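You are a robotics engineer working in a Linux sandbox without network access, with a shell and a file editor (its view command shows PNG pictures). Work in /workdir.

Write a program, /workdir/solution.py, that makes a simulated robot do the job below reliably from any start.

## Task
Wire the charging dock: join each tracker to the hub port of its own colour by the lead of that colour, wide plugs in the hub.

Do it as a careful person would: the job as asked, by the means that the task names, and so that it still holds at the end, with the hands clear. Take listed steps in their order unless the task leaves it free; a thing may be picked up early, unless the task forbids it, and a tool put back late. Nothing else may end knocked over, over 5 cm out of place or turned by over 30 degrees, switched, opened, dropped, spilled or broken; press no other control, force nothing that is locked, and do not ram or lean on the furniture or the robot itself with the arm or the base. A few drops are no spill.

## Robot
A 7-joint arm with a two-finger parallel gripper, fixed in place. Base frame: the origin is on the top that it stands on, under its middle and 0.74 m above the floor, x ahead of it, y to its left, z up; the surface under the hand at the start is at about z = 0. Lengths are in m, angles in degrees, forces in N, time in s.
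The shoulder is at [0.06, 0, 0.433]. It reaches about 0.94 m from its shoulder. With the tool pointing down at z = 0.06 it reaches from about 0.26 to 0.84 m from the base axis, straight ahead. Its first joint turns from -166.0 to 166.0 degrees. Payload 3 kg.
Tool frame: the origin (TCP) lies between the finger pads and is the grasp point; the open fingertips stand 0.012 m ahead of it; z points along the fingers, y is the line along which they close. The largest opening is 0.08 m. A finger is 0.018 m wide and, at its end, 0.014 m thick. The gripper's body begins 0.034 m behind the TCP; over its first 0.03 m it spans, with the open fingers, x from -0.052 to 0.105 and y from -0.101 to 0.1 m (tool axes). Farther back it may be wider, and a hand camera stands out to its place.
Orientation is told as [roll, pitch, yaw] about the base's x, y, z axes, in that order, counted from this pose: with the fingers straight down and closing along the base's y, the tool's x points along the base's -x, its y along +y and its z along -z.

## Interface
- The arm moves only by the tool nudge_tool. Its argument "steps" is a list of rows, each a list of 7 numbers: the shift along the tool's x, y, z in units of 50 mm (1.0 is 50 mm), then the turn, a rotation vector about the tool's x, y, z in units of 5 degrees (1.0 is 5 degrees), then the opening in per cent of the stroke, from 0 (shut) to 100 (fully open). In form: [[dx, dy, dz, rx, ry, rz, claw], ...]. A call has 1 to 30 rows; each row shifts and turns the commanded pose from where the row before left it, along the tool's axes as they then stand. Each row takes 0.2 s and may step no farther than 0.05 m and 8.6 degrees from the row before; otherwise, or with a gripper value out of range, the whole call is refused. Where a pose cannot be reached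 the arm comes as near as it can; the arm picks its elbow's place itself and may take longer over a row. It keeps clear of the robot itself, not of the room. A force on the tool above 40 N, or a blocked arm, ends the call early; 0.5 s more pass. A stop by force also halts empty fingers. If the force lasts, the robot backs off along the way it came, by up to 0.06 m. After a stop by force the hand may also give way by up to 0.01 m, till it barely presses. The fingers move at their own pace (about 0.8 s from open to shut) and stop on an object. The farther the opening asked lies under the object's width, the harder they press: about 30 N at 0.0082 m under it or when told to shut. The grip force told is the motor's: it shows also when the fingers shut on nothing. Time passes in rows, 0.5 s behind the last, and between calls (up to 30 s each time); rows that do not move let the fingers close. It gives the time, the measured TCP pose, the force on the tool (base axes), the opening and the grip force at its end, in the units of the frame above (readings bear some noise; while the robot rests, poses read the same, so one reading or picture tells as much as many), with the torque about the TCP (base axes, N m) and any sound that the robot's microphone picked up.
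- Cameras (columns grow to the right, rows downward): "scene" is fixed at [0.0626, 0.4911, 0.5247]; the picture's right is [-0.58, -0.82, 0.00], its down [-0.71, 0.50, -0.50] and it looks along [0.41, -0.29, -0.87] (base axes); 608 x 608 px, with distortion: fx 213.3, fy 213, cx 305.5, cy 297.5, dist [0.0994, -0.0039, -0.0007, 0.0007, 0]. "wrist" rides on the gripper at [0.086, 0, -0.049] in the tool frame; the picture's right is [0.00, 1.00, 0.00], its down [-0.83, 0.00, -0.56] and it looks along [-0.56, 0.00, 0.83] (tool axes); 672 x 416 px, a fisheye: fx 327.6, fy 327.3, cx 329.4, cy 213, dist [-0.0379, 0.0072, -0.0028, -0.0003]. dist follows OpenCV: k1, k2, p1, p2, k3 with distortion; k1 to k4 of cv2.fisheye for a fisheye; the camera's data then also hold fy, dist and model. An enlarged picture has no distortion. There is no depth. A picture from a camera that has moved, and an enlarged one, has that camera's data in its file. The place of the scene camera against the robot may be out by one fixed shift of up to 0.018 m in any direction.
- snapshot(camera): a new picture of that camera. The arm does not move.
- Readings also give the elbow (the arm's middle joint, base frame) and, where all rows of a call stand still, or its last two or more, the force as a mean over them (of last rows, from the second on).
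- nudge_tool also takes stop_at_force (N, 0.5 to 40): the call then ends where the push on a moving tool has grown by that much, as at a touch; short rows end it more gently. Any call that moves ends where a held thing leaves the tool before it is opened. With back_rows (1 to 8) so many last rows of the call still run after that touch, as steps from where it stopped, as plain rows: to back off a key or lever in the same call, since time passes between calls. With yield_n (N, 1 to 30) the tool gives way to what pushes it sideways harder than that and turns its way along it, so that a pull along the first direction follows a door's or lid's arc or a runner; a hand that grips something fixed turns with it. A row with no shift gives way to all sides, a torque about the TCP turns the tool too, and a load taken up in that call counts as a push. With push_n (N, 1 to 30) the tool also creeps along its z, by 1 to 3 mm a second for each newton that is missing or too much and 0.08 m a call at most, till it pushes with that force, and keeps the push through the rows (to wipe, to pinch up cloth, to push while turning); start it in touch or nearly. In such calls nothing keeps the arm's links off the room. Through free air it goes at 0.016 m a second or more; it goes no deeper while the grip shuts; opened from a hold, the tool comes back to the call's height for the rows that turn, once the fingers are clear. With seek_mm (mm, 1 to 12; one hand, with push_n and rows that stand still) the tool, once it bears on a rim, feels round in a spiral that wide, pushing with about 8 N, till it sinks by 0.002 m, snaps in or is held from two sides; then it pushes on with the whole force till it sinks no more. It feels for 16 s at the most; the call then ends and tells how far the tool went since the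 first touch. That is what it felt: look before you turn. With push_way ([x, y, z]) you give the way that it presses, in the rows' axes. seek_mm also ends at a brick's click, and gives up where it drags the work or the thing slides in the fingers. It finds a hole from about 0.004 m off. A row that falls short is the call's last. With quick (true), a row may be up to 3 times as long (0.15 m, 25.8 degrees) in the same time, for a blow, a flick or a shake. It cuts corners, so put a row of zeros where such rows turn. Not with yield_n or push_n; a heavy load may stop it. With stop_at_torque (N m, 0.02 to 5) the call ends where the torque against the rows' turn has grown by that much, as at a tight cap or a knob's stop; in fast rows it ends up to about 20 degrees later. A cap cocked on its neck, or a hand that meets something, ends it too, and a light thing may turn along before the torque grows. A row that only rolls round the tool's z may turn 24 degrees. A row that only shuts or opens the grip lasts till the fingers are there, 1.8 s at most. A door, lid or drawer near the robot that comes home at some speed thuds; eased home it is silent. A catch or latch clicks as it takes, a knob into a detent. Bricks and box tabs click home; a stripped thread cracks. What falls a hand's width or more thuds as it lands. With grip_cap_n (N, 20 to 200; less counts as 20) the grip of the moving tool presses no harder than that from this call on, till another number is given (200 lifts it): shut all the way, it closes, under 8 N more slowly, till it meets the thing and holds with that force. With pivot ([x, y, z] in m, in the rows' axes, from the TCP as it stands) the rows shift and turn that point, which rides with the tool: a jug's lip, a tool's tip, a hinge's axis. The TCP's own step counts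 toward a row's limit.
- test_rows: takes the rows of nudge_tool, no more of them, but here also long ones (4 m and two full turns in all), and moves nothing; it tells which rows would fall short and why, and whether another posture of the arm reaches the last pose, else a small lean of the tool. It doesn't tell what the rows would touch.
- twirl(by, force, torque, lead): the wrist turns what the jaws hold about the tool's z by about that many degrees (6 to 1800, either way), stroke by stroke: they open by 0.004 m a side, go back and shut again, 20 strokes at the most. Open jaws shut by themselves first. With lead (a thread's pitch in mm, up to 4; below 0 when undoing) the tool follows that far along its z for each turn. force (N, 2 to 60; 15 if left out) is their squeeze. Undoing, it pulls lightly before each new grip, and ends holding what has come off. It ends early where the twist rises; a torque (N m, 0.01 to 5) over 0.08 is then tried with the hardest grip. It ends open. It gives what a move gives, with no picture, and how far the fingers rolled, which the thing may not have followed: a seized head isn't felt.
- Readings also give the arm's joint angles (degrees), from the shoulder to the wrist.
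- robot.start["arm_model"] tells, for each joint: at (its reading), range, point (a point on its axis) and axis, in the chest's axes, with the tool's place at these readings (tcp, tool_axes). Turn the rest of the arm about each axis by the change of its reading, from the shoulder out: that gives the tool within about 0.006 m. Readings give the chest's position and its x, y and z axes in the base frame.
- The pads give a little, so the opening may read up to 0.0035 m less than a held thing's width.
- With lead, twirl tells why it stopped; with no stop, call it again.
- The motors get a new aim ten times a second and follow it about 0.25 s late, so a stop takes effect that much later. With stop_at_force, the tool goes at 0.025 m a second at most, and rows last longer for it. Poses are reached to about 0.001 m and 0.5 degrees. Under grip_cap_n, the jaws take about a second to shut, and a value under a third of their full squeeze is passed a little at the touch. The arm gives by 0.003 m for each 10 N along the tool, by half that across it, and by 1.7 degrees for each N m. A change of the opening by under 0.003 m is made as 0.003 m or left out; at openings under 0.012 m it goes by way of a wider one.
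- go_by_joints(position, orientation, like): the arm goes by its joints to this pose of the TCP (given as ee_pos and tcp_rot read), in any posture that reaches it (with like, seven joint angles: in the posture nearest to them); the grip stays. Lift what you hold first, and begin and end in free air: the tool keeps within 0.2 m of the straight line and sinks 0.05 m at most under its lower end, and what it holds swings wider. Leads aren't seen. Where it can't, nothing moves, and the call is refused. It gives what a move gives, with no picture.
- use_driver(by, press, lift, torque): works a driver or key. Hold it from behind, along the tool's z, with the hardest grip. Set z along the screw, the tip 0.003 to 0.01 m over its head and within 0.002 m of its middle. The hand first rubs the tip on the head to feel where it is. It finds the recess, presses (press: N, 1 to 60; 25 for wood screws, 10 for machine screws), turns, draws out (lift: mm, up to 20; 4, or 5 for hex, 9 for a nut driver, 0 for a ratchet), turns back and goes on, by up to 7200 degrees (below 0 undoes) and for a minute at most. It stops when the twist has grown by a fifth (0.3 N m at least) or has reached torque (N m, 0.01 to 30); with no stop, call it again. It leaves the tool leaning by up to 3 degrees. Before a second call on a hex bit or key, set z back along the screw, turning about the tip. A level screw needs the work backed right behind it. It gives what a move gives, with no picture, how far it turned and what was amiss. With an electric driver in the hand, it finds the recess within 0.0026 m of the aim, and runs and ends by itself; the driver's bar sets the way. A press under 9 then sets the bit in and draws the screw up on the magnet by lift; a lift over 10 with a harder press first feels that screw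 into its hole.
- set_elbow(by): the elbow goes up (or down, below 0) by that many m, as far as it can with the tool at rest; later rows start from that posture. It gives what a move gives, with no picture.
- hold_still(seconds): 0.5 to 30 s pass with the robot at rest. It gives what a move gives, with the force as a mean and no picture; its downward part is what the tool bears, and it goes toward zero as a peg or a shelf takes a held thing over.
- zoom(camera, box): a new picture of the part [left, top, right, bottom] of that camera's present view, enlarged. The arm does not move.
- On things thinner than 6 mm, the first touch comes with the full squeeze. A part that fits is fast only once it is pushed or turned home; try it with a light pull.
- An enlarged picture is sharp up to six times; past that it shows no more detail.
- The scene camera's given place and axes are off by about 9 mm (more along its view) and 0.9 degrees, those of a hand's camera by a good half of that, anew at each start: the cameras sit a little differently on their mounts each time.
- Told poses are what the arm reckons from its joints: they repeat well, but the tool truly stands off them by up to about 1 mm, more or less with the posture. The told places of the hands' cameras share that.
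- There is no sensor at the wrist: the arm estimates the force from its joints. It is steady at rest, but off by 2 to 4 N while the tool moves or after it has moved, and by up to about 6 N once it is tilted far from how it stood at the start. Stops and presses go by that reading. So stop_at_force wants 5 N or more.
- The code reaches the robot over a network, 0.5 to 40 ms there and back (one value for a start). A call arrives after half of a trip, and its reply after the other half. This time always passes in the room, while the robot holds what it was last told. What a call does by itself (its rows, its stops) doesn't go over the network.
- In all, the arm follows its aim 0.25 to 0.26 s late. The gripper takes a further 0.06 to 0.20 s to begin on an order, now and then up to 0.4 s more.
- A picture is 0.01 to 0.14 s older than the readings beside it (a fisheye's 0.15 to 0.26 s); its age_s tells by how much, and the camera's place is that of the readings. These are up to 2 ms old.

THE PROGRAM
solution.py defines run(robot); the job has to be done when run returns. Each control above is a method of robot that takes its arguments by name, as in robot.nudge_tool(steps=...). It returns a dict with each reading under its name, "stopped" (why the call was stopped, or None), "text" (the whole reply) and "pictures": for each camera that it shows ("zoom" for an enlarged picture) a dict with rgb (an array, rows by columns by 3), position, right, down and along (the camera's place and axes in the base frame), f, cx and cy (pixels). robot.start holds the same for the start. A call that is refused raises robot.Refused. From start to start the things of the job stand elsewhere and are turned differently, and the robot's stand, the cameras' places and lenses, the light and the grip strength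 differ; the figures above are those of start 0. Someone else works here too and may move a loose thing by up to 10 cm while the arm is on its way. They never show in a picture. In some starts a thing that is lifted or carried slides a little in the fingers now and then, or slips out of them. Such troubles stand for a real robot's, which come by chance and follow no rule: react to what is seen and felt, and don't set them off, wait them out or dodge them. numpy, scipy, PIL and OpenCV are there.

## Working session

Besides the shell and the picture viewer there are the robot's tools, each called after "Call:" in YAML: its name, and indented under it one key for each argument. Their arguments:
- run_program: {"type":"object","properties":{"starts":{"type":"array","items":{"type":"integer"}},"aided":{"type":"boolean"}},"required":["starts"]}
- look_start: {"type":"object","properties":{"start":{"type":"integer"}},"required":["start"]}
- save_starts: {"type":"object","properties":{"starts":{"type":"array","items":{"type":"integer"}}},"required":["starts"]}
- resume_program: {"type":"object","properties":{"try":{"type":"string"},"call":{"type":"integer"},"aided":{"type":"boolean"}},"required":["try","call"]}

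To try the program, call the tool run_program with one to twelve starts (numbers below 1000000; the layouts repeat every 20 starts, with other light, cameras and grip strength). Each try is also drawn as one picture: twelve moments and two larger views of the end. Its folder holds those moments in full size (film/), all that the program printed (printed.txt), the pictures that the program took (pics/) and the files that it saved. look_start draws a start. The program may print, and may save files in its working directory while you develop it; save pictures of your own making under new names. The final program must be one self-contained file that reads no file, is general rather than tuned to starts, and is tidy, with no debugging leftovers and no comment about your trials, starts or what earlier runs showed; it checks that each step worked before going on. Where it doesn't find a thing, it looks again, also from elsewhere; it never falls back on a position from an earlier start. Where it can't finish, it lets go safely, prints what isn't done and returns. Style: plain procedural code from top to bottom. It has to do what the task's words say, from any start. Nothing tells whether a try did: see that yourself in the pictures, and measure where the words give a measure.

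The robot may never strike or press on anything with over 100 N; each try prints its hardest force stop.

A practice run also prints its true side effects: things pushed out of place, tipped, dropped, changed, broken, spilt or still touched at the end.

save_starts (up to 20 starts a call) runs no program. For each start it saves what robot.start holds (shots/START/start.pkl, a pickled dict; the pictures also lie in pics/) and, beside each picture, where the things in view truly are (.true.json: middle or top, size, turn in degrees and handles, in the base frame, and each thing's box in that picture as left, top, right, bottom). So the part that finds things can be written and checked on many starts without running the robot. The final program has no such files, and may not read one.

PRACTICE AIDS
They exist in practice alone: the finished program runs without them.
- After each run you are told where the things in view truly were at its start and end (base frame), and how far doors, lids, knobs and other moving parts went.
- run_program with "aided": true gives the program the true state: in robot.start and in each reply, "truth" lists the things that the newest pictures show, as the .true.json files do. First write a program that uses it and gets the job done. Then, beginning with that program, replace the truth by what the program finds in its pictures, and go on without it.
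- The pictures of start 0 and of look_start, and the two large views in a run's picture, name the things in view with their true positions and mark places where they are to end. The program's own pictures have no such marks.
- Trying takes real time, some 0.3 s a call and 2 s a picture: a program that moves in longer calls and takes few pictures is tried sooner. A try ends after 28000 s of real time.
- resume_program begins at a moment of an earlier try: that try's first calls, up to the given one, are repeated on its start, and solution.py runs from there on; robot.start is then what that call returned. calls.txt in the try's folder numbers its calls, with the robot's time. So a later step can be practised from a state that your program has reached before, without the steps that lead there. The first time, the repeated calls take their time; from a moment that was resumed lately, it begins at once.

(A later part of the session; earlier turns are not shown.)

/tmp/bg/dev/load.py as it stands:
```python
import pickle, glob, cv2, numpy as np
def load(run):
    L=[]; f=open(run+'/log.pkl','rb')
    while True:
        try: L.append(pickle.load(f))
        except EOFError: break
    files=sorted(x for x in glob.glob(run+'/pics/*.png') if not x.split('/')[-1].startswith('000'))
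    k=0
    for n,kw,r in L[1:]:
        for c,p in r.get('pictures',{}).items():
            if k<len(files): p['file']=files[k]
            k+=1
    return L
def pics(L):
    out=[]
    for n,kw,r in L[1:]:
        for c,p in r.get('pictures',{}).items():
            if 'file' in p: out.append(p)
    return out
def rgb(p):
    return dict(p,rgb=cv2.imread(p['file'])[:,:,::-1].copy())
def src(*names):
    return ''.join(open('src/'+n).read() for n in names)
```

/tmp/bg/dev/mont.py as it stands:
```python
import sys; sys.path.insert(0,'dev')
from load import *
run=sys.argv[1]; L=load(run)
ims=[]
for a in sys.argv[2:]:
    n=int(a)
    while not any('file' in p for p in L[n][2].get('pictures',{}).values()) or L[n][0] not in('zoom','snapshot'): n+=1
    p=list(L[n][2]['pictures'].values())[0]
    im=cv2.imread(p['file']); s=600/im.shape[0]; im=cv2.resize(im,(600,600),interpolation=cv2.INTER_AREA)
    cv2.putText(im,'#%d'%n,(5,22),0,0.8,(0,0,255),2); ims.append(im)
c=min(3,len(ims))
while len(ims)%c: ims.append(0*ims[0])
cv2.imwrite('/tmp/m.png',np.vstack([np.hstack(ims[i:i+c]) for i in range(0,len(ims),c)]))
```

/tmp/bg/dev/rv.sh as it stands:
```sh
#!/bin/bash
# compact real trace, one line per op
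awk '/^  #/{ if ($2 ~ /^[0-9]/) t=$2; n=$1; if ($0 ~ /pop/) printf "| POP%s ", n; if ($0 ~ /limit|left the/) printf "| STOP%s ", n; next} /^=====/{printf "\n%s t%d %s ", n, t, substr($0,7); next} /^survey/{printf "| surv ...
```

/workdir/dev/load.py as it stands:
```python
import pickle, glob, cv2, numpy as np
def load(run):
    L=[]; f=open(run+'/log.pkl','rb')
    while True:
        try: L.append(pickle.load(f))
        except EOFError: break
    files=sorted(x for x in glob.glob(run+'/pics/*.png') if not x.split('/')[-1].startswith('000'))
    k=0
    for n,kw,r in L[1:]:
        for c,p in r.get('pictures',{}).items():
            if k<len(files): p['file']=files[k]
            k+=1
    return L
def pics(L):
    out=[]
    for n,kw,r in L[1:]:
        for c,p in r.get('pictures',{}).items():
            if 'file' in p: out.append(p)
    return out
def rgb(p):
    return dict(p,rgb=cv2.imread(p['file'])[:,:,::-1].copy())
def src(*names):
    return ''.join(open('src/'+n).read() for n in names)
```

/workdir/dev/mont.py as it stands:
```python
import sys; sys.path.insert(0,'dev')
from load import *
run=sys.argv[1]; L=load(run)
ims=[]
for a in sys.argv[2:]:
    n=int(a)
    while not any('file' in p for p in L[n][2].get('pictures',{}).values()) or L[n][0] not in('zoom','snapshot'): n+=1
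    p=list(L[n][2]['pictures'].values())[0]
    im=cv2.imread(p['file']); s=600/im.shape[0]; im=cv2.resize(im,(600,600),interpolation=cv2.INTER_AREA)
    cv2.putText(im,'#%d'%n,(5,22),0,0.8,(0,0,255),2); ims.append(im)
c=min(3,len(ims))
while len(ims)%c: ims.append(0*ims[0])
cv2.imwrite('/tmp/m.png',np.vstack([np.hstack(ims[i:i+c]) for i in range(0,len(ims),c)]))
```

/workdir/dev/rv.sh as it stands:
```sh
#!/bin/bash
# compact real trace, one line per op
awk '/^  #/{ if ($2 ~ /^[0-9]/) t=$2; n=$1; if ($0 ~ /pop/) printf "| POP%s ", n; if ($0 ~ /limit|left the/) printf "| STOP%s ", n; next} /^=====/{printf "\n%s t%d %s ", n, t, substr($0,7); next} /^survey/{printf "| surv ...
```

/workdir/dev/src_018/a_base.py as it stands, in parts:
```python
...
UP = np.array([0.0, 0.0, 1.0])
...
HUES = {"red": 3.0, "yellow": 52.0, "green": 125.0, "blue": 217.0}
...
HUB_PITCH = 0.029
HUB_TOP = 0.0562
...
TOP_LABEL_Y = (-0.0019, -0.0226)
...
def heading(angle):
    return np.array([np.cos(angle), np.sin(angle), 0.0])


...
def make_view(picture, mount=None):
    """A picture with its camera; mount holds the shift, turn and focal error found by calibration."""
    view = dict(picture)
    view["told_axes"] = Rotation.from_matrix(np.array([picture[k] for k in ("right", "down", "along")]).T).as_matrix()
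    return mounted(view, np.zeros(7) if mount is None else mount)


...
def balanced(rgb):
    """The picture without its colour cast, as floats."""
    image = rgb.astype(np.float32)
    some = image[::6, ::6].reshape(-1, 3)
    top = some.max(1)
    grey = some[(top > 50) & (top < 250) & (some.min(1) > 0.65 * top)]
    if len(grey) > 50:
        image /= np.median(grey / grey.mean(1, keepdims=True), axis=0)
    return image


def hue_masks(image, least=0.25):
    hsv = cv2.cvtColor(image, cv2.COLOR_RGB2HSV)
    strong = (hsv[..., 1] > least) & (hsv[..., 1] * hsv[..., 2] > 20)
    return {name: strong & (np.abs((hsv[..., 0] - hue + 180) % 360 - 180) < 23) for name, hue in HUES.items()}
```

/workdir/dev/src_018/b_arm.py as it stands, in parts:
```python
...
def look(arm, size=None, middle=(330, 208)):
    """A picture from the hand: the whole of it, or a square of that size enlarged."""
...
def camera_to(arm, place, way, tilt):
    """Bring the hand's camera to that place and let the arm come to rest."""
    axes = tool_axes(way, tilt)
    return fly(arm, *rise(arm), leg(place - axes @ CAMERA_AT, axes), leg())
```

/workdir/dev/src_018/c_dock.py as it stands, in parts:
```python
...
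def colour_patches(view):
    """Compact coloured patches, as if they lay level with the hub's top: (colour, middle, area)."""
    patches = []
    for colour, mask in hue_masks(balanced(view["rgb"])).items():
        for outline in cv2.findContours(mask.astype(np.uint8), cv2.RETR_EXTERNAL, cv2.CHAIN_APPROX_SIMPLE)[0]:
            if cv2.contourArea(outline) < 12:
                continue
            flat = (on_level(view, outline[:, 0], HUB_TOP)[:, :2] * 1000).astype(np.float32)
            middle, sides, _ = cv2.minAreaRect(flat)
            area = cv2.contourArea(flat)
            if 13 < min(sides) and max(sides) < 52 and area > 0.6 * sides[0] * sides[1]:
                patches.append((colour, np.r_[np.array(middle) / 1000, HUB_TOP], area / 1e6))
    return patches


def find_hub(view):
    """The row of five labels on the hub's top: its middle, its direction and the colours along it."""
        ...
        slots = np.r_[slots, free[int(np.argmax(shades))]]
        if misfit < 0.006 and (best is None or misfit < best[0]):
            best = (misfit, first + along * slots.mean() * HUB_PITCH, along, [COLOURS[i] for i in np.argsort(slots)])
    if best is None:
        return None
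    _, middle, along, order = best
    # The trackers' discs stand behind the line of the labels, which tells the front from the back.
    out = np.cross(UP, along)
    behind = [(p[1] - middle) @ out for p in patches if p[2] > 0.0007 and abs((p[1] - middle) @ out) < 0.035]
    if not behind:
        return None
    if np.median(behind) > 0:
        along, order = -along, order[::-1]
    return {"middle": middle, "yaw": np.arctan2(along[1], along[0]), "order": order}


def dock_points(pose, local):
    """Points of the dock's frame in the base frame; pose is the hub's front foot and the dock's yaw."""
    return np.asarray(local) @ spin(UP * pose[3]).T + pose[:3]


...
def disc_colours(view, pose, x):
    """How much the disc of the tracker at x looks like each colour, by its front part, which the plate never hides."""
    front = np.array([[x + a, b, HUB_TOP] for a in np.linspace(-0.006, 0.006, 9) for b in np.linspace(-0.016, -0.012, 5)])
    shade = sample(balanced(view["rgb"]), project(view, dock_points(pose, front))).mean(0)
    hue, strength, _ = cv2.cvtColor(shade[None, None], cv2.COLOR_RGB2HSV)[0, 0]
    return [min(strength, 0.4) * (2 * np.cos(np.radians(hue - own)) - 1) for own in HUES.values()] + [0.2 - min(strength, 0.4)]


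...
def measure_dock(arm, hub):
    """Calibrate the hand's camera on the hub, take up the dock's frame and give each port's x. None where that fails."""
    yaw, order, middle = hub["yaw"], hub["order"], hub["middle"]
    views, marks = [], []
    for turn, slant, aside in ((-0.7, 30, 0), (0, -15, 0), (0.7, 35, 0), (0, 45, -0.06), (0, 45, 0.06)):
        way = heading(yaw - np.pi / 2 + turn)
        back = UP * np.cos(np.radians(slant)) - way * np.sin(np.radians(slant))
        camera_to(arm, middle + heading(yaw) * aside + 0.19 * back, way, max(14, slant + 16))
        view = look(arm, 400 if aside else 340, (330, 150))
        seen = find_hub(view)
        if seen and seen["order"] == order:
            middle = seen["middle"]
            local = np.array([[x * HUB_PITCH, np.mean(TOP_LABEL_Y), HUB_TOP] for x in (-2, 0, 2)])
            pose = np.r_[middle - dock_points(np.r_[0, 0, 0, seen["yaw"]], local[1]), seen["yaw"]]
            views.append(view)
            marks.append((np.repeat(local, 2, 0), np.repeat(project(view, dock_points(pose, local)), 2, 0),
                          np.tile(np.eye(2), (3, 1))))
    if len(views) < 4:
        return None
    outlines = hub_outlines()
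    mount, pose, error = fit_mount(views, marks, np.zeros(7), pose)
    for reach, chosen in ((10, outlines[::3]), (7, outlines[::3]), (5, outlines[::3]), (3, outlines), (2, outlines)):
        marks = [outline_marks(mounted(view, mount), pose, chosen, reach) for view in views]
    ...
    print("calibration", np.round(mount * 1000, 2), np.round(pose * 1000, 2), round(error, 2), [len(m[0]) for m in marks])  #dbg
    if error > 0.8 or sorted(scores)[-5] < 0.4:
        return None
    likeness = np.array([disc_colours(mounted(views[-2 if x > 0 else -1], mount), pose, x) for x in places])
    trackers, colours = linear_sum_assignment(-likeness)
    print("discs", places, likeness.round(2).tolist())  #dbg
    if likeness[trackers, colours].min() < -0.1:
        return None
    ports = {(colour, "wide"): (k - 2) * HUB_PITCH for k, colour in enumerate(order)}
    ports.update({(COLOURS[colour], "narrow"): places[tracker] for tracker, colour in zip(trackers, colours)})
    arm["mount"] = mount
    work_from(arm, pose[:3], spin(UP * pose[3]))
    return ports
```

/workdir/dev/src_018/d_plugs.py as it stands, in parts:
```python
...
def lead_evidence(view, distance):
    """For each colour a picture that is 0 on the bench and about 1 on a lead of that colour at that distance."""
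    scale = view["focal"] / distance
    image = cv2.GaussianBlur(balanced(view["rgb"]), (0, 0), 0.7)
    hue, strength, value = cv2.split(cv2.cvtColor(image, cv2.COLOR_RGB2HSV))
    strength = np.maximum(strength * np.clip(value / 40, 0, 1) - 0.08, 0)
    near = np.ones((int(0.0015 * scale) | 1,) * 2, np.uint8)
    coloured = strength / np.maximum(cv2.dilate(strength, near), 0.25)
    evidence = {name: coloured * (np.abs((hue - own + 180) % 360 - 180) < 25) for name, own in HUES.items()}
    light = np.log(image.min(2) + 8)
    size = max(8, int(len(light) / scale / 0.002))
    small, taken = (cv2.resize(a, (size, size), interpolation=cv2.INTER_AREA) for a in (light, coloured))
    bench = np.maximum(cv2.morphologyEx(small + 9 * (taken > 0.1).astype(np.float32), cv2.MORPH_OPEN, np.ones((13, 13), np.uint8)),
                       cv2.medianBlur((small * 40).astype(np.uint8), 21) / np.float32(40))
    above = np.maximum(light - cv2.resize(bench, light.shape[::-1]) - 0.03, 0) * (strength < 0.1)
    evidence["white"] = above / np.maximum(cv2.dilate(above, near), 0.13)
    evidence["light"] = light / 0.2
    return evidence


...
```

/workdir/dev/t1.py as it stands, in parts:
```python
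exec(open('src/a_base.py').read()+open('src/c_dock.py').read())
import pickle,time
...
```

```bash
cd /workdir; dev/rv.sh runs/018_start65 330; grep -n -B1 -A0 '^survey' runs/018_start65/trace.txt | cut -c1-420 | head -8; python3 dev/mont.py runs/018_start65 32 34 36 38 
```

```text
| calibration [-0.85 1.98 -0.07 -3.03 0.63 2.34 15.59] [375.64 271.06 0.23 -0.19] 0.31 [60, 60, 180, 177] | rims [0.83 0.82 0.83 0.86 0.85 0.16] | calibration [-1.06 2.42 -0.25 -0.71 1.5 3.84 16.67] [375.61 271.04 0.21 -1.26] 0.39 [60, 60, 204, 201, 40, 42] | discs [-0.19, -0.118, -0.262, 0.19, 0.118] [[0.04, 0.04, -0.07, -0.15,
#36 t44 green narrow 0.98 [-78.3 71.8] 1 -0.54 | grip body at 0 tilt 25 open 18 price 0.05 | in hand narrow 0.94 [0.6 0.3 0. 8.9 0.] 0.94 [0.6 -1.3 2.5 9.3 15.] | seek snap -1.2 [0.0001, -0.005, 0.0011] | seat green narrow 0.81 [0.2 -0.9 0. -3.1 0.] | survey 
#56 t78 green wide 0.99 [-36.8 69.5] 59 0.54 | grip body at 0 tilt 14 roll -8 open 22 price 0.24 | in hand wide 0.79 [0.5 3.4 -0. 8.5 0.] 0.87 [0.5 3.1 -0.2 10.4 39.7] | seek snap 0.2 [0.0002, -0.0068, 0.0011] | seat green wide 0.91 [0.6 -1.6 0. 8.5 0.] | survey 
#76 t114 yellow narrow 0.92 [36.7 139.4] -38 -0.36 | grip body at 0 tilt 14 open 18 price 0.00 | in hand narrow 0.86 [0.6 0.4 0. 8. 0.] 0.78 [0.7 -2.3 2.5 6.5 -41.8] | seek snap -1.0 [0.0005, -0.0048, 0.0011] | seat yellow narrow 0.62 [0.4 1.2 -0. 11.5 0.] 
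#91 t143 yellow wide 0.95 [91.8 81.3] -67 0.48 | grip body at 0 tilt 14 roll 8 open 22 price 0.24 | in hand wide 0.73 [0.5 1.4 -0. -12.1 0.] 0.89 [0.5 0.1 2.2 -4.7 -22.7] | seek snap -1.1 [-0.0002, -0.0068, 0.0012] | seat yellow wide 0.68 [0.5 -0.1 0. 4.1 0.] 
#106 t169 blue wide 0.98 [-136.5 57.8] 7 0.45 | grip body at 0 tilt 14 open 22 price 0.00 | in hand wide 0.85 [0.3 0.4 -0. 2.4 0.] 0.85 [0.3 0.3 0.1 1.1 5.] | seek snap -0.9 [0.0, -0.007, 0.0006] | seat blue wide 0.8 [-0.1 -1.2 0. 15.5 0.] 
#123 t202 blue narrow 0.95 [-182.7 28.6] -51 -0.49 | grip body at 0 tilt 14 roll 11 open 18 price 0.33 | in hand narrow 0.76 [0.2 -0.1 0. -10.1 0.] 0.79 [0.3 -0.7 1.5 -11.1 -52.7] | seek 1.9 [0.0001, -0.0026, 0.001] | press True True 0.0041 [-3.2, 31.3, 0.4] | seat blue narrow 0.64 [0.2 -1.8 -0. 10.7 0.] 
#141 t237 red narrow 0.92 [152.4 54.6] 2 -0.46 | grip body at 0 tilt 25 turn -10 open 22 price 0.23 | in hand narrow 0.91 [-0. -0.9 0. -14.9 0.] 0.94 [0. -3. 3.1 -15. 5.1] | seek snap -0.5 [0.0, -0.0055, 0.001] | seat red narrow 0.7 [0.1 -1.3 -0. 7.3 0.] 
#155 t261 red wide 0.97 [211.4 58.6] 10 0.47 | grip collar at -23 tilt 7 open 12 run-in -2 price 0.50 | in hand wide 0.92 [0.2 -0.5 -0. -20.5 0.] 0.92 [0.2 -0.4 -0.1 -22.8 -0.7] | seek snap -1.1 [0.0003, -0.0064, 0.0015] | seat red wide 0.76 [0.5 -1.6 0. 8. 0.] 
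#171 t288 white wide 0.84 [-245.9 94.3] 28 0.24 | grip collar at -23 tilt 7 open 12 run-in -2 out [-10. 20.] price 0.50 | in hand wide 0.92 [0.3 0.9 -0. -2. 0.] 0.94 [0.3 0.6 0.2 4.4 15.4] | in hand narrow 0.79 [-0.6 0.8 -0. -48.7 0.] 0.67 [-0.4 -1.8 2.1 -37.3 -68.5] | seek 1.8 [0.0001, -0.0044, 0.0009] | STOP#183 | press True F
#197 t347 white narrow 0.83 [-198.3 79.] -63 -0.45 | grip body at 0 tilt 14 roll 8 open 18 price 0.24 | in hand narrow 0.98 [0.2 0.4 -0. -11. 0.] 1.01 [0.1 1.1 -1.8 -15.4 -127.8] | seek snap -0.7 [-0.0001, -0.0063, 0.0025] | seat white narrow 0.99 [1.4 -1. 0. -52.1 0.] | seat green narrow 0.8 [0.4 -1.6 0. -13.4 0.] | seat white 

39-  #34 zoom {'camera': 'wrist', 'box': [165, 5, 495, 335]}
40:survey [('rw', 0.95, 212, 59, 5), ('rn', 0.92, 153, 54, 2), ('yw', 0.87, 83, 104, -31), ('yn', 0.78, 37, 140, -37), ('gw', 0.7, -19, 73, 0), ('gn', 0.7, -78, 73, 1), ('bw', 0.7, -136, 58, 7), ('bn', 0.7, -196, 51, 7), ('ww', 0.7, -245, 94, 28), ('wn', 0.7, -298, 66, 28)]
--
65-  #54 zoom {'camera': 'wrist', 'box': [165, 5, 495, 335]}
66:survey [('rw', 0.95, 212, 59, 4), ('rn', 0.91, 153, 55, 1), ('yw', 0.87, 83, 104, -31), ('yn', 0.77, 37, 140, -38), ('gw', 0.7, -37, 71, 59), ('bw', 0.7, -136, 58, 8), ('bn', 0.7, -197, 51, 7), ('ww', 0.58, -246, 94, 28), ('wn', 0.7, -299, 66, 28)]
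--
91-  #74 zoom {'camera': 'wrist', 'box': [165, 5, 495, 335]}
92:survey [('rw', 0.95, 212, 58, 5), ('rn', 0.92, 153, 54, 1), ('yw', 0.88, 84, 103, -31), ('yn', 0.78, 37, 139, -38), ('bw', 0.7, -137, 58, 8), ('bn', 0.7, -196, 51, 7), ('ww', 0.7, -246, 94, 28), ('wn', 0.7, -298, 66, 28)]
```

View /tmp/m.png

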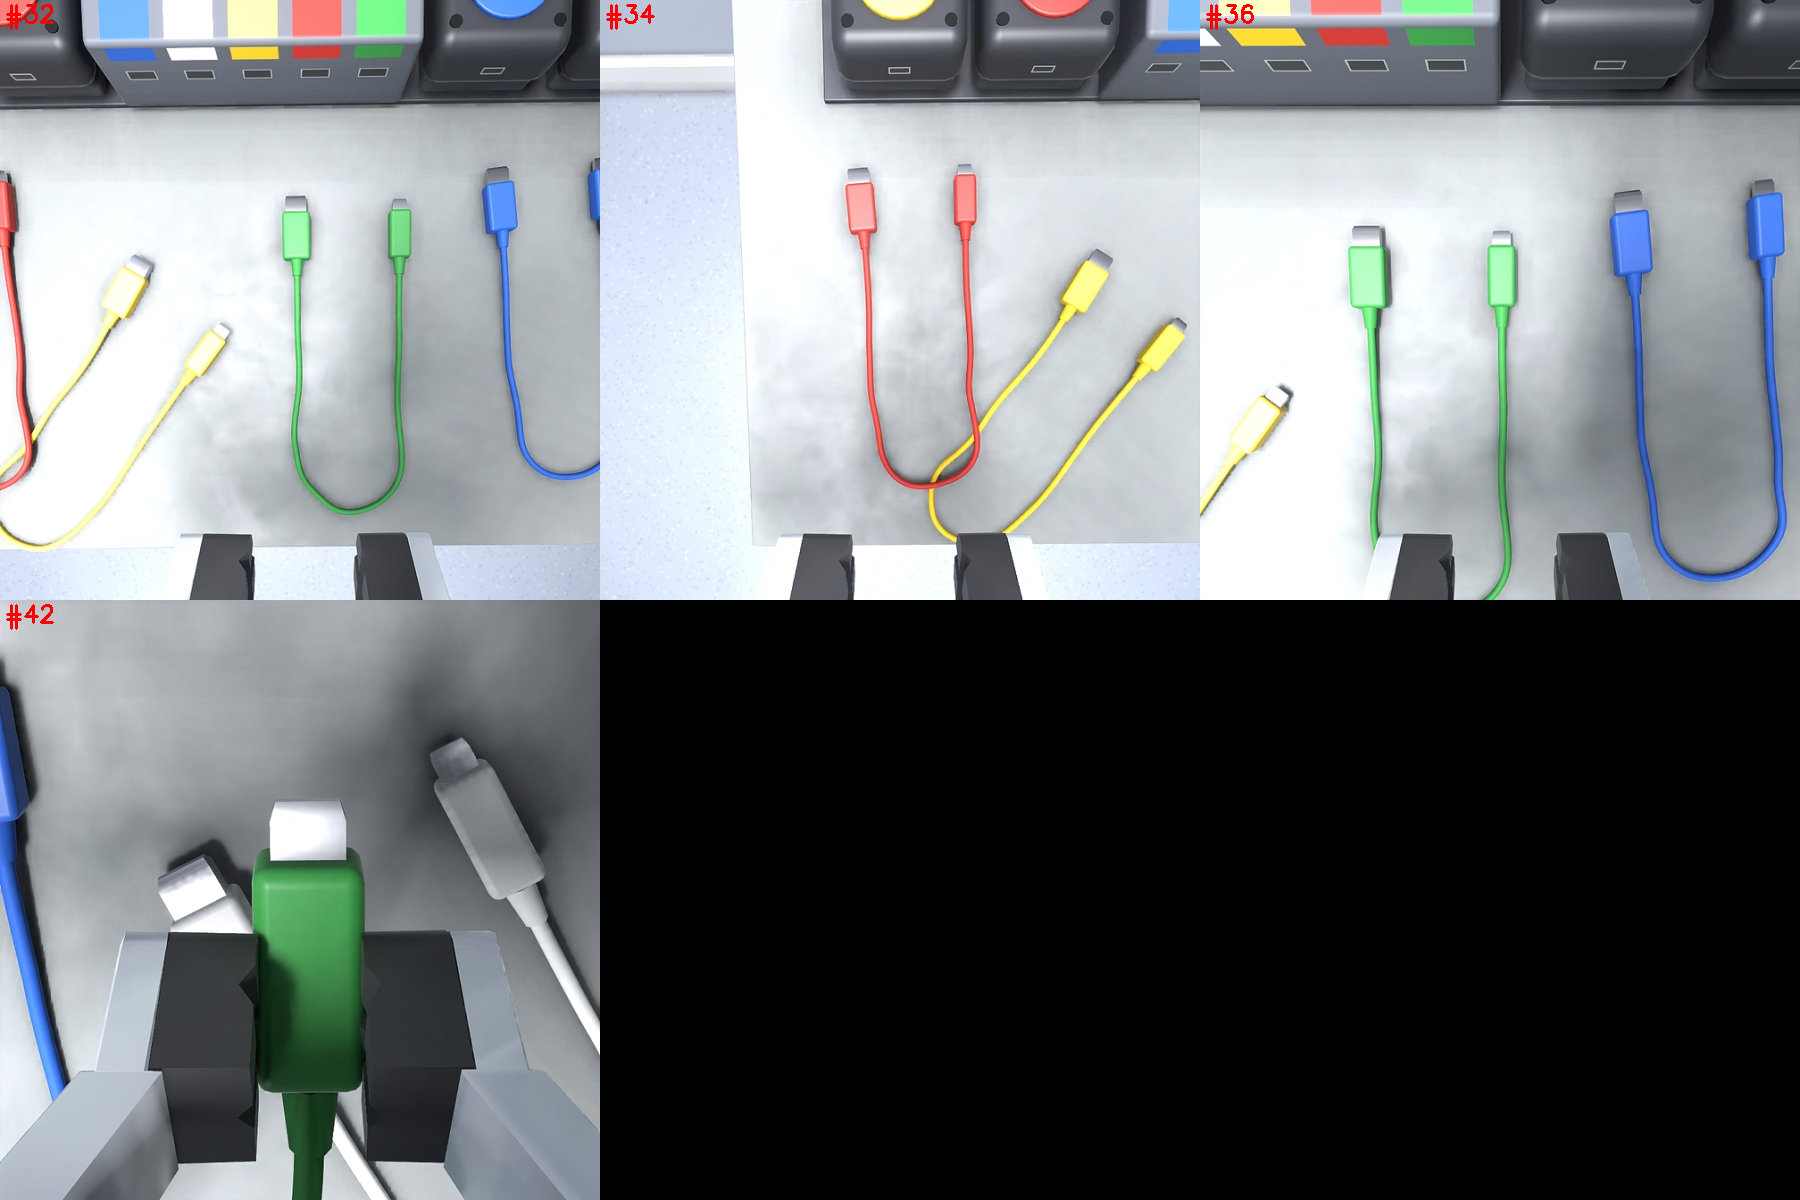

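```bash
cd /workdir; python3 - <<'E'
import re
def sub(f,a,b):
    s=open(f).read(); assert s.count(a)==1,(f,a,s.count(a)); open(f,'w').write(s.replace(a,b))
sub('src/a_base.py','''    """The picture without its colour cast, as floats."""
    image = rgb.astype(np.float32)
    some = image[::6, ::6].reshape(-1, 3)
    top = some.max(1)
    grey = some[(top > 50) & (top < 250) & (some.min(1) > 0.65 * top)]
    if len(grey) > 50:
        image /= np.median(grey / grey.mean(1, keepdims=True), axis=0)
    return image


def hue_masks(image, least=0.25):
    hsv = cv2.cvtColor(image, cv2.COLOR_RGB2HSV)
    strong = (hsv[..., 1] > least) & (hsv[..., 1] * hsv[..., 2] > 20)
    return {name: strong & (np.abs((hsv[..., 0] - hue + 180) % 360 - 180) < 23) for name, hue in HUES.items()}
''','''    """The picture without its colour cast, as floats. What was burnt out stays white."""
    image = rgb.astype(np.float32)
    some = image[::6, ::6].reshape(-1, 3)
    top = some.max(1)
    grey = some[(top > 50) & (top < 250) & (some.min(1) > 0.65 * top)]
    if len(grey) > 50:
        cast = np.median(grey / grey.mean(1, keepdims=True), axis=0)
        image = np.minimum(image * (cast.max() / cast), 255)
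    return image


def hue_and_strength(image):
    """The hue and saturation of a balanced picture. Yellow pales where red and green are both burnt out, so there it counts double."""
    hue, strength, value = cv2.split(cv2.cvtColor(image, cv2.COLOR_RGB2HSV))
    burnt = np.clip((image[..., :2].min(-1) - 240) / 12, 0, 1)
    return hue, np.maximum(strength, np.minimum(strength * (1 + burnt), 0.45)) * np.clip(value / 40, 0, 1)


def near_hue(hue, colour):
    return np.abs((hue - HUES[colour] + 180) % 360 - 180) < 24
''')
sub('src/c_dock.py','''    patches = []
    for colour, mask in hue_masks(balanced(view["rgb"])).items():
        for outline''','''    hue, strength = hue_and_strength(balanced(view["rgb"]))
    patches = []
    for colour in HUES:
        mask = near_hue(hue, colour) & (strength > 0.25) & (view["rgb"].max(2) > 50)
        for outline''')
sub('src/c_dock.py','''    behind = [(p[1] - middle) @ out for p in patches if p[2] > 0.0007 and abs((p[1] - middle) @ out) < 0.035]
    if not behind:
        return None
    if np.median(behind) > 0:
        along, order = -along, order[::-1]
    return {"middle": middle, "yaw": np.arctan2(along[1], along[0]), "order": order}
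''','''    behind = [(place - middle) @ out for _, place, area in patches
              if area > 0.0009 and 0.09 < abs((place - middle) @ along) < 0.3 and 0.006 < abs((place - middle) @ out) < 0.035]
    if not behind:
        return None
    if np.median(behind) > 0:
        along, order = -along, order[::-1]
    return {"middle": middle, "yaw": np.arctan2(along[1], along[0]), "order": order}


def hub_again(view, hub):
    """The hub's place anew, from three or more labels that agree on how far it stands from the known place. None without them."""
    labels = [((hub["order"].index(colour) - 2) * HUB_PITCH, place) for colour, place, area in colour_patches(view) if area < 0.0009]
    middles = [place - x * heading(hub["yaw"]) for x, place in labels]
    groups = [[label for label, other in zip(labels, middles) if np.linalg.norm(other - middle) < 0.008]
              for middle in middles if np.linalg.norm(middle - hub["middle"]) < 0.05]
    group = max(groups, key=len, default=[])
    if len({x for x, _ in group}) < 3:
        return None
    along, middle = np.polyfit([x for x, _ in group], [place for _, place in group], 1)
    return dict(hub, middle=middle, yaw=np.arctan2(along[1], along[0]))
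''')
sub('src/c_dock.py','''    yaw, order, middle = hub["yaw"], hub["order"], hub["middle"]
    views, marks = [], []
    for turn, slant, aside in ((-0.7, 30, 0), (0, -15, 0), (0.7, 35, 0), (0, 45, -0.06), (0, 45, 0.06)):
        way = heading(yaw - np.pi / 2 + turn)
        back = UP * np.cos(np.radians(slant)) - way * np.sin(np.radians(slant))
        camera_to(arm, middle + heading(yaw) * aside + 0.19 * back, way, max(14, slant + 16))
        view = look(arm, 400 if aside else 340, (330, 150))
        seen = find_hub(view)
        if seen and seen["order"] == order:
            middle = seen["middle"]
            local = np.array([[x * HUB_PITCH, np.mean(TOP_LABEL_Y), HUB_TOP] for x in (-2, 0, 2)])
            pose = np.r_[middle - dock_points(np.r_[0, 0, 0, seen["yaw"]], local[1]), seen["yaw"]]
''','''    views, marks = [], []
    for turn, slant, aside in ((-0.7, 30, 0), (0, -15, 0), (0.7, 35, 0), (0, 45, -0.06), (0, 45, 0.06)):
        way = heading(hub["yaw"] - np.pi / 2 + turn)
        back = UP * np.cos(np.radians(slant)) - way * np.sin(np.radians(slant))
        camera_to(arm, hub["middle"] + heading(hub["yaw"]) * aside + 0.19 * back, way, max(14, slant + 16))
        view = look(arm, 400 if aside else 340, (330, 150))
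        seen = hub_again(view, hub)
        if seen:
            hub = seen
            local = np.array([[x * HUB_PITCH, np.mean(TOP_LABEL_Y), HUB_TOP] for x in (-2, 0, 2)])
            pose = np.r_[hub["middle"] - dock_points(np.r_[0, 0, 0, hub["yaw"]], local[1]), hub["yaw"]]
''')
sub('src/c_dock.py','''for k, colour in enumerate(order)}''','''for k, colour in enumerate(hub["order"])}''')
sub('src/c_dock.py','''    hue, strength, _ = cv2.cvtColor(shade[None, None], cv2.COLOR_RGB2HSV)[0, 0]
''','''    hue, strength = (layer[0, 0] for layer in hue_and_strength(shade[None, None]))
''')
sub('src/d_plugs.py','''    hue, strength, value = cv2.split(cv2.cvtColor(image, cv2.COLOR_RGB2HSV))
    strength = np.maximum(strength * np.clip(value / 40, 0, 1) - 0.08, 0)
''','''    hue, strength = hue_and_strength(image)
    strength = np.maximum(strength - 0.08, 0)
''')
sub('src/d_plugs.py','''{name: coloured * (np.abs((hue - own + 180) % 360 - 180) < 25) for name, own in HUES.items()}''','''{name: coloured * near_hue(hue, name) for name in HUES}''')
E
cat > dev/cal.py <<'E'
"""Replay search_hub + measure_dock on the pictures of real runs."""
import sys,glob; sys.path.insert(0,'dev')
from load import *
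np.set_printoptions(suppress=True,linewidth=200,precision=3,legacy='1.25')
exec(''.join(open(f).read() for f in sorted(glob.glob('src/[a-z]_*.py'))))
for run in sys.argv[1:]:
    L=load(run); print(run)
    hub=None
    for cam in ('wrist','scene'):
        h=find_hub(make_view(L[0][2]['pictures'][cam])); print(' ',cam,h and (''.join(c[0] for c in h['order']),(h['middle']*1000).round(),round(np.degrees(h['yaw']))),end='')
        hub=hub or h
    P=[(n,rgb(list(r['pictures'].values())[0])) for n,(f,kw,r) in enumerate(L[:45]) if f in('zoom','snapshot') and 'file' in list(r['pictures'].values())[0]]
    sizes=[L[n][1].get('box',[0,0,0,0]) for n,p in P]; sizes=[b[2]-b[0] for b in sizes]
    starts=[i for i in range(len(P)-4) if sizes[i:i+5]==[340,340,340,400,400]]
    for i in starts:
        h=hub
        for n,p in P[:i][::-1]:
            if L[n][0]=='snapshot' or sizes[i-1]==416: h=find_hub(make_view(p)) or h; break
        it=iter(P[i:]); look=lambda *a:make_view(next(it)[1]); camera_to=lambda *a:0; work_from=lambda *a:0
        if h is None: print('no hub'); continue
        print(); print('   again',[bool(hub_again(make_view(p),h)) for n,p in P[i:i+5]])
        if sizes[i+5:i+7]==[360,360]: print('   ',measure_dock({},h))
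E
python3 dev/cal.py runs/018_start* runs/015* runs/014* runs/013* 2>&1 | cut -c1-260
```

```text
runs/018_start62
  wrist None  scene ('grywb', array([274., 261.,  56.]), 0)
   again [True, True, True, True, True]
calibration [  0.54  -0.76   1.58 -10.94   4.83   2.61   7.18] [274.85 271.76  -0.15  -1.96] 0.27 [60, 60, 58, 180, 177]
rims [0.87 0.86 0.84 0.83 0.84 0.17]
calibration [  0.78  -0.99   2.39 -12.22   4.01   1.82   1.83] [274.81 271.74  -0.14  -0.09] 0.31 [60, 60, 59, 204, 204, 32, 39]
discs [0.118, -0.262, 0.19, -0.19, -0.118] [[0.4, 0.13, -0.82, -1.06, -0.2], [-0.82, -0.16, 0.4, -0.43, -0.2], [0.03, 0.37, -0.06, -1.07, -0.18], [0.02, 0.02, -0.03, -0.07, 0.18], [-1.08, -1.17, -0.4, 0.4, -0.2]]
    {('green', 'wide'): -0.058, ('red', 'wide'): -0.029, ('yellow', 'wide'): 0.0, ('white', 'wide'): 0.029, ('blue', 'wide'): 0.058, ('red', 'narrow'): 0.118, ('green', 'narrow'): -0.262, ('yellow', 'narrow'): 0.19, ('white', 'narrow'): -0.19, ('blue', 'narrow
runs/018_start63
  wrist None  scene None
   again [True, True, True, True, True]

   again [True, True, True, True, True]

   again [True, True, True, True, True]
runs/018_start65
  wrist None  scene None
   again [True, True, True, True, True]

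   again [True, True, True, True, True]
calibration [-0.59  2.09 -0.45 -1.78  0.71  2.51 17.26] [375.32 270.97   0.28  -0.21] 0.35 [60, 60, 54, 180, 178]
rims [0.84 0.82 0.84 0.85 0.85 0.16]
calibration [-0.78  2.37 -1.59 -0.3   1.31  4.   23.55] [375.32 270.95   0.26  -1.28] 0.39 [60, 60, 54, 204, 201, 40, 44]
discs [-0.19, -0.262, -0.118, 0.118, 0.19] [[0.0, 0.0, -0.0, -0.01, 0.2], [-0.83, -0.17, 0.4, -0.42, -0.2], [-1.09, -1.16, -0.38, 0.4, -0.2], [0.4, 0.14, -0.81, -1.07, -0.2], [0.04, 0.39, -0.06, -1.14, -0.2]]
    {('green', 'wide'): -0.058, ('red', 'wide'): -0.029, ('yellow', 'wide'): 0.0, ('white', 'wide'): 0.029, ('blue', 'wide'): 0.058, ('white', 'narrow'): -0.19, ('green', 'narrow'): -0.262, ('blue', 'narrow'): -0.118, ('red', 'narrow'): 0.118, ('yellow', 'narr
runs/018_start68
  wrist None  scene ('grywb', array([283., 208.,  56.]), 0)
   again [True, True, True, True, True]

   again [True, True, True, True, True]
calibration [-6.66  0.85 -5.37 -6.07  9.05  2.68  3.73] [274.78 221.42   0.42  -3.15] 0.22 [60, 60, 79, 180, 180]
rims [0.87 0.84 0.83 0.84 0.83 0.2 ]
calibration [-6.2   0.82 -5.66 -6.37  7.23  0.87  4.56] [274.75 221.41   0.43  -0.85] 0.25 [60, 60, 78, 204, 208, 28, 52]
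discs [-0.262, 0.19, -0.19, 0.118, -0.118] [[-0.52, -0.11, 0.25, -0.26, -0.05], [0.04, 0.39, -0.06, -1.14, -0.2], [0.01, 0.01, -0.01, -0.02, 0.19], [0.4, 0.12, -0.83, -1.06, -0.2], [-1.03, -1.19, -0.49, 0.4, -0.2]]
    {('green', 'wide'): -0.058, ('red', 'wide'): -0.029, ('yellow', 'wide'): 0.0, ('white', 'wide'): 0.029, ('blue', 'wide'): 0.058, ('green', 'narrow'): -0.262, ('yellow', 'narrow'): 0.19, ('white', 'narrow'): -0.19, ('red', 'narrow'): 0.118, ('blue', 'narrow
runs/018_start73
  wrist ('grywb', array([378., 255.,  56.]), 0)  scene None
   again [True, True, True, True, True]
calibration [ 2.49 -2.82 -3.19 -3.23  1.83 -3.71  0.88] [374.56 270.76   0.47   3.01] 0.24 [60, 41, 63, 180, 180]
rims [0.81 0.81 0.82 0.87 0.85 0.18]
calibration [ 1.72 -2.36 -3.27 -0.7   4.35  1.07  1.81] [374.62 270.75   0.54  -3.55] 0.39 [60, 50, 64, 204, 203, 47, 40]
discs [-0.19, -0.118, -0.262, 0.19, 0.118] [[-0.02, -0.02, -0.0, 0.01, 0.19], [-1.04, -1.18, -0.47, 0.4, -0.2], [-0.82, -0.16, 0.4, -0.43, -0.2], [0.03, 0.39, -0.06, -1.13, -0.2], [0.4, 0.12, -0.82, -1.06, -0.2]]
    {('green', 'wide'): -0.058, ('red', 'wide'): -0.029, ('yellow', 'wide'): 0.0, ('white', 'wide'): 0.029, ('blue', 'wide'): 0.058, ('white', 'narrow'): -0.19, ('blue', 'narrow'): -0.118, ('green', 'narrow'): -0.262, ('yellow', 'narrow'): 0.19, ('red', 'narro
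runs/018_start79
  wrist None  scene Noneno hub
runs/015_start44
  wrist ('grywb', array([389., 250.,  56.]), 2)  scene ('grywb', array([370., 253.,  56.]), -1)
   again [True, True, True, True, True]
calibration [ 2.94 -4.79  4.49  4.57 11.22 12.55  3.06] [376.   271.89   0.68  -4.86] 0.3 [60, 42, 51, 180, 180]
rims [0.84 0.86 0.84 0.81 0.82 0.17]
calibration [ 3.8  -4.22  4.14  6.03  7.5   8.66  5.55] [376.12 272.18   0.55   0.29] 0.34 [60, 30, 42, 204, 204, 45, 36]
discs [0.118, 0.19, -0.262, -0.118, -0.19] [[0.4, 0.12, -0.82, -1.06, -0.2], [0.04, 0.39, -0.07, -1.14, -0.2], [-0.82, -0.16, 0.4, -0.43, -0.2], [-1.05, -1.18, -0.45, 0.4, -0.2], [0.02, -0.05, -0.12, -0.05, 0.16]]
    {('green', 'wide'): -0.058, ('red', 'wide'): -0.029, ('yellow', 'wide'): 0.0, ('white', 'wide'): 0.029, ('blue', 'wide'): 0.058, ('red', 'narrow'): 0.118, ('yellow', 'narrow'): 0.19, ('green', 'narrow'): -0.262, ('blue', 'narrow'): -0.118, ('white', 'narro
runs/015_start47
  wrist ('grywb', array([373., 265.,  56.]), 1)  scene None
   again [True, True, True, True, True]
calibration [-4.46  0.48 -2.96 -5.35  0.85  8.15 -0.11] [376.18 270.4    0.11  -7.95] 0.26 [56, 60, 59, 180, 180]
rims [0.88 0.85 0.88 0.82 0.77 0.16]
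calibration [-3.25  0.71 -3.48 -4.06 -3.39  2.22  1.48] [376.   270.35   0.17   0.5 ] 0.59 [58, 60, 63, 206, 204, 47, 51]
discs [0.19, 0.118, -0.19, -0.118, -0.262] [[0.11, 0.4, -0.14, -1.17, -0.2], [0.4, 0.12, -0.83, -1.06, -0.2], [0.02, 0.01, -0.04, -0.05, 0.18], [-1.04, -1.18, -0.47, 0.4, -0.2], [-0.82, -0.16, 0.4, -0.44, -0.2]]
    {('green', 'wide'): -0.058, ('red', 'wide'): -0.029, ('yellow', 'wide'): 0.0, ('white', 'wide'): 0.029, ('blue', 'wide'): 0.058, ('yellow', 'narrow'): 0.19, ('red', 'narrow'): 0.118, ('white', 'narrow'): -0.19, ('blue', 'narrow'): -0.118, ('green', 'narrow
runs/015_start50
  wrist ('grywb', array([384., 259.,  56.]), 0)  scene ('grywb', array([379., 252.,  56.]), 1)
   again [True, True, True, True, True]
calibration [-0.15 -5.5  -8.31 -2.87 -0.63 -7.12  5.7 ] [374.54 271.57   0.52   4.59] 0.27 [60, 60, 71, 180, 180]
rims [0.84 0.82 0.81 0.87 0.83 0.18]
calibration [-0.68 -5.41 -9.57 -2.37  1.08 -4.97 13.07] [374.65 271.62   0.43   1.57] 0.36 [60, 60, 70, 204, 216, 52, 52]
discs [-0.262, -0.19, 0.19, -0.118, 0.118] [[-0.82, -0.16, 0.4, -0.44, -0.2], [-0.06, -0.11, -0.09, 0.02, 0.16], [0.07, 0.4, -0.1, -1.15, -0.2], [-1.04, -1.18, -0.47, 0.4, -0.2], [0.4, 0.12, -0.83, -1.06, -0.2]]
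    {('green', 'wide'): -0.058, ('red', 'wide'): -0.029, ('yellow', 'wide'): 0.0, ('white', 'wide'): 0.029, ('blue', 'wide'): 0.058, ('green', 'narrow'): -0.262, ('white', 'narrow'): -0.19, ('yellow', 'narrow'): 0.19, ('blue', 'narrow'): -0.118, ('red', 'narro
runs/014_start41
  wrist ('grywb', array([375., 258.,  56.]), 0)  scene None
   again [True, True, True, True, True]
calibration [ 2.19 -3.45  2.96 -4.04 -5.07 -8.51  7.66] [374.42 270.28   1.26   2.52] 0.25 [60, 56, 63, 180, 180]
rims [0.85 0.82 0.83 0.86 0.85 0.16]
calibration [ 1.72 -3.4   2.08 -3.66 -3.05 -6.85 12.66] [374.43 270.26   1.27   0.58] 0.27 [60, 50, 63, 204, 204, 22, 37]
discs [-0.19, -0.262, -0.118, 0.19, 0.118] [[-0.01, -0.02, -0.01, 0.01, 0.19], [-0.82, -0.16, 0.4, -0.44, -0.2], [-1.05, -1.18, -0.45, 0.4, -0.2], [0.05, 0.38, -0.08, -1.11, -0.19], [0.4, 0.12, -0.83, -1.06, -0.2]]
    {('green', 'wide'): -0.058, ('red', 'wide'): -0.029, ('yellow', 'wide'): 0.0, ('white', 'wide'): 0.029, ('blue', 'wide'): 0.058, ('white', 'narrow'): -0.19, ('green', 'narrow'): -0.262, ('blue', 'narrow'): -0.118, ('yellow', 'narrow'): 0.19, ('red', 'narro
runs/014_start43
  wrist None  scene None
   again [True, True, True, True, True]
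calibration [-2.06 -2.87 -0.92 -0.72 13.46  4.7   5.42] [324.69 220.64  -0.19 -12.31] 0.33 [60, 60, 69, 180, 180]
rims [0.88 0.87 0.85 0.8  0.76 0.17]
calibration [-0.97 -2.98 -0.32 -1.16  9.6  -0.21  1.82] [324.59 220.61  -0.15  -4.17] 0.46 [60, 60, 69, 201, 208, 36, 31]
discs [0.19, 0.118, -0.262, -0.19, -0.118] [[0.04, 0.39, -0.07, -1.14, -0.2], [0.4, 0.12, -0.83, -1.06, -0.2], [-0.79, -0.17, 0.38, -0.39, -0.18], [-0.03, -0.04, -0.02, 0.01, 0.19], [-1.04, -1.18, -0.46, 0.4, -0.2]]
    {('green', 'wide'): -0.058, ('red', 'wide'): -0.029, ('yellow', 'wide'): 0.0, ('white', 'wide'): 0.029, ('blue', 'wide'): 0.058, ('yellow', 'narrow'): 0.19, ('red', 'narrow'): 0.118, ('green', 'narrow'): -0.262, ('white', 'narrow'): -0.19, ('blue', 'narrow
runs/014_start46
  wrist None  scene None
   again [True, True, True, True, True]
calibration [-3.74  0.99  2.37  0.87  9.31  8.13 -1.09] [324.03 220.3   -0.04  -3.24] 0.33 [53, 51, 64, 180, 178]
rims [0.85 0.84 0.81 0.81 0.77 0.2 ]
calibration [-3.2   0.86  1.96  0.38  7.13  5.92  1.29] [324.04 220.27  -0.06   0.54] 0.34 [52, 45, 64, 204, 202, 28, 40]
discs [0.19, 0.118, -0.262, -0.19, -0.118] [[0.07, 0.4, -0.1, -1.15, -0.2], [0.4, 0.12, -0.83, -1.06, -0.2], [-0.68, -0.14, 0.33, -0.34, -0.13], [0.0, -0.01, -0.02, -0.0, 0.19], [-1.04, -1.18, -0.46, 0.4, -0.2]]
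    {('green', 'wide'): -0.058, ('red', 'wide'): -0.029, ('yellow', 'wide'): 0.0, ('white', 'wide'): 0.029, ('blue', 'wide'): 0.058, ('yellow', 'narrow'): 0.19, ('red', 'narrow'): 0.118, ('green', 'narrow'): -0.262, ('white', 'narrow'): -0.19, ('blue', 'narrow
runs/013_start21
  wrist None  scene None
   again [True, True, True, True, True]
calibration [ 0.52 -5.67  2.41 -6.98 -6.37  8.34 16.24] [374.56 271.45   0.2   -1.03] 0.26 [57, 60, 64, 180, 180]
rims [0.84 0.85 0.85 0.87 0.82 0.17]
calibration [ 0.56 -5.54  1.84 -6.21 -6.56  8.09 20.27] [374.57 271.46   0.16  -0.82] 0.26 [57, 60, 64, 204, 204, 47, 40]
discs [0.19, -0.118, -0.262, -0.19, 0.118] [[0.04, 0.39, -0.06, -1.14, -0.2], [-1.06, -1.17, -0.43, 0.4, -0.2], [-0.84, -0.18, 0.4, -0.41, -0.2], [0.0, 0.01, -0.0, -0.02, 0.19], [0.4, 0.13, -0.82, -1.07, -0.2]]
    {('green', 'wide'): -0.058, ('red', 'wide'): -0.029, ('yellow', 'wide'): 0.0, ('white', 'wide'): 0.029, ('blue', 'wide'): 0.058, ('yellow', 'narrow'): 0.19, ('blue', 'narrow'): -0.118, ('green', 'narrow'): -0.262, ('white', 'narrow'): -0.19, ('red', 'narro
runs/013_start28
  wrist None  scene None
   again [True, True, True, True, True]
calibration [ -0.28  -0.9    1.8   -5.37  -1.11 -10.43  12.94] [274.68 221.43   0.36   2.47] 0.21 [60, 57, 69, 180, 180]
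rims [0.87 0.84 0.83 0.86 0.88 0.18]
calibration [-0.69 -1.25  3.42 -7.39  0.48 -8.46  3.07] [274.72 221.44   0.34   0.23] 0.3 [60, 57, 70, 204, 204, 28, 40]
discs [-0.262, -0.19, 0.118, -0.118, 0.19] [[-0.62, -0.13, 0.3, -0.31, -0.1], [-0.01, -0.01, -0.01, 0.0, 0.2], [0.4, 0.12, -0.83, -1.06, -0.2], [-1.03, -1.19, -0.49, 0.4, -0.2], [0.15, 0.4, -0.2, -1.18, -0.2]]
    {('green', 'wide'): -0.058, ('red', 'wide'): -0.029, ('yellow', 'wide'): 0.0, ('white', 'wide'): 0.029, ('blue', 'wide'): 0.058, ('green', 'narrow'): -0.262, ('white', 'narrow'): -0.19, ('red', 'narrow'): 0.118, ('blue', 'narrow'): -0.118, ('yellow', 'narr
runs/013_start32
  wrist None  scene ('grywb', array([381., 272.,  56.]), 0)
   again [True, True, True, True, True]
calibration [ 2.72 -4.2   5.77 -4.28  4.52 -9.41  7.41] [374.85 270.41  -0.38  -0.88] 0.24 [63, 60, 60, 177, 178]
rims [0.83 0.81 0.81 0.82 0.81 0.19]
calibration [  2.81  -4.44   6.23  -5.5    4.21 -10.19   4.7 ] [374.83 270.41  -0.43   0.38] 0.3 [62, 60, 60, 202, 202, 47, 36]
discs [0.19, -0.262, -0.19, 0.118, -0.118] [[0.05, 0.39, -0.08, -1.14, -0.2], [-0.81, -0.15, 0.4, -0.44, -0.2], [-0.01, -0.01, -0.0, 0.0, 0.2], [0.4, 0.12, -0.83, -1.06, -0.2], [-1.04, -1.18, -0.47, 0.4, -0.2]]
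    {('green', 'wide'): -0.058, ('red', 'wide'): -0.029, ('yellow', 'wide'): 0.0, ('white', 'wide'): 0.029, ('blue', 'wide'): 0.058, ('yellow', 'narrow'): 0.19, ('green', 'narrow'): -0.262, ('white', 'narrow'): -0.19, ('red', 'narrow'): 0.118, ('blue', 'narrow
```

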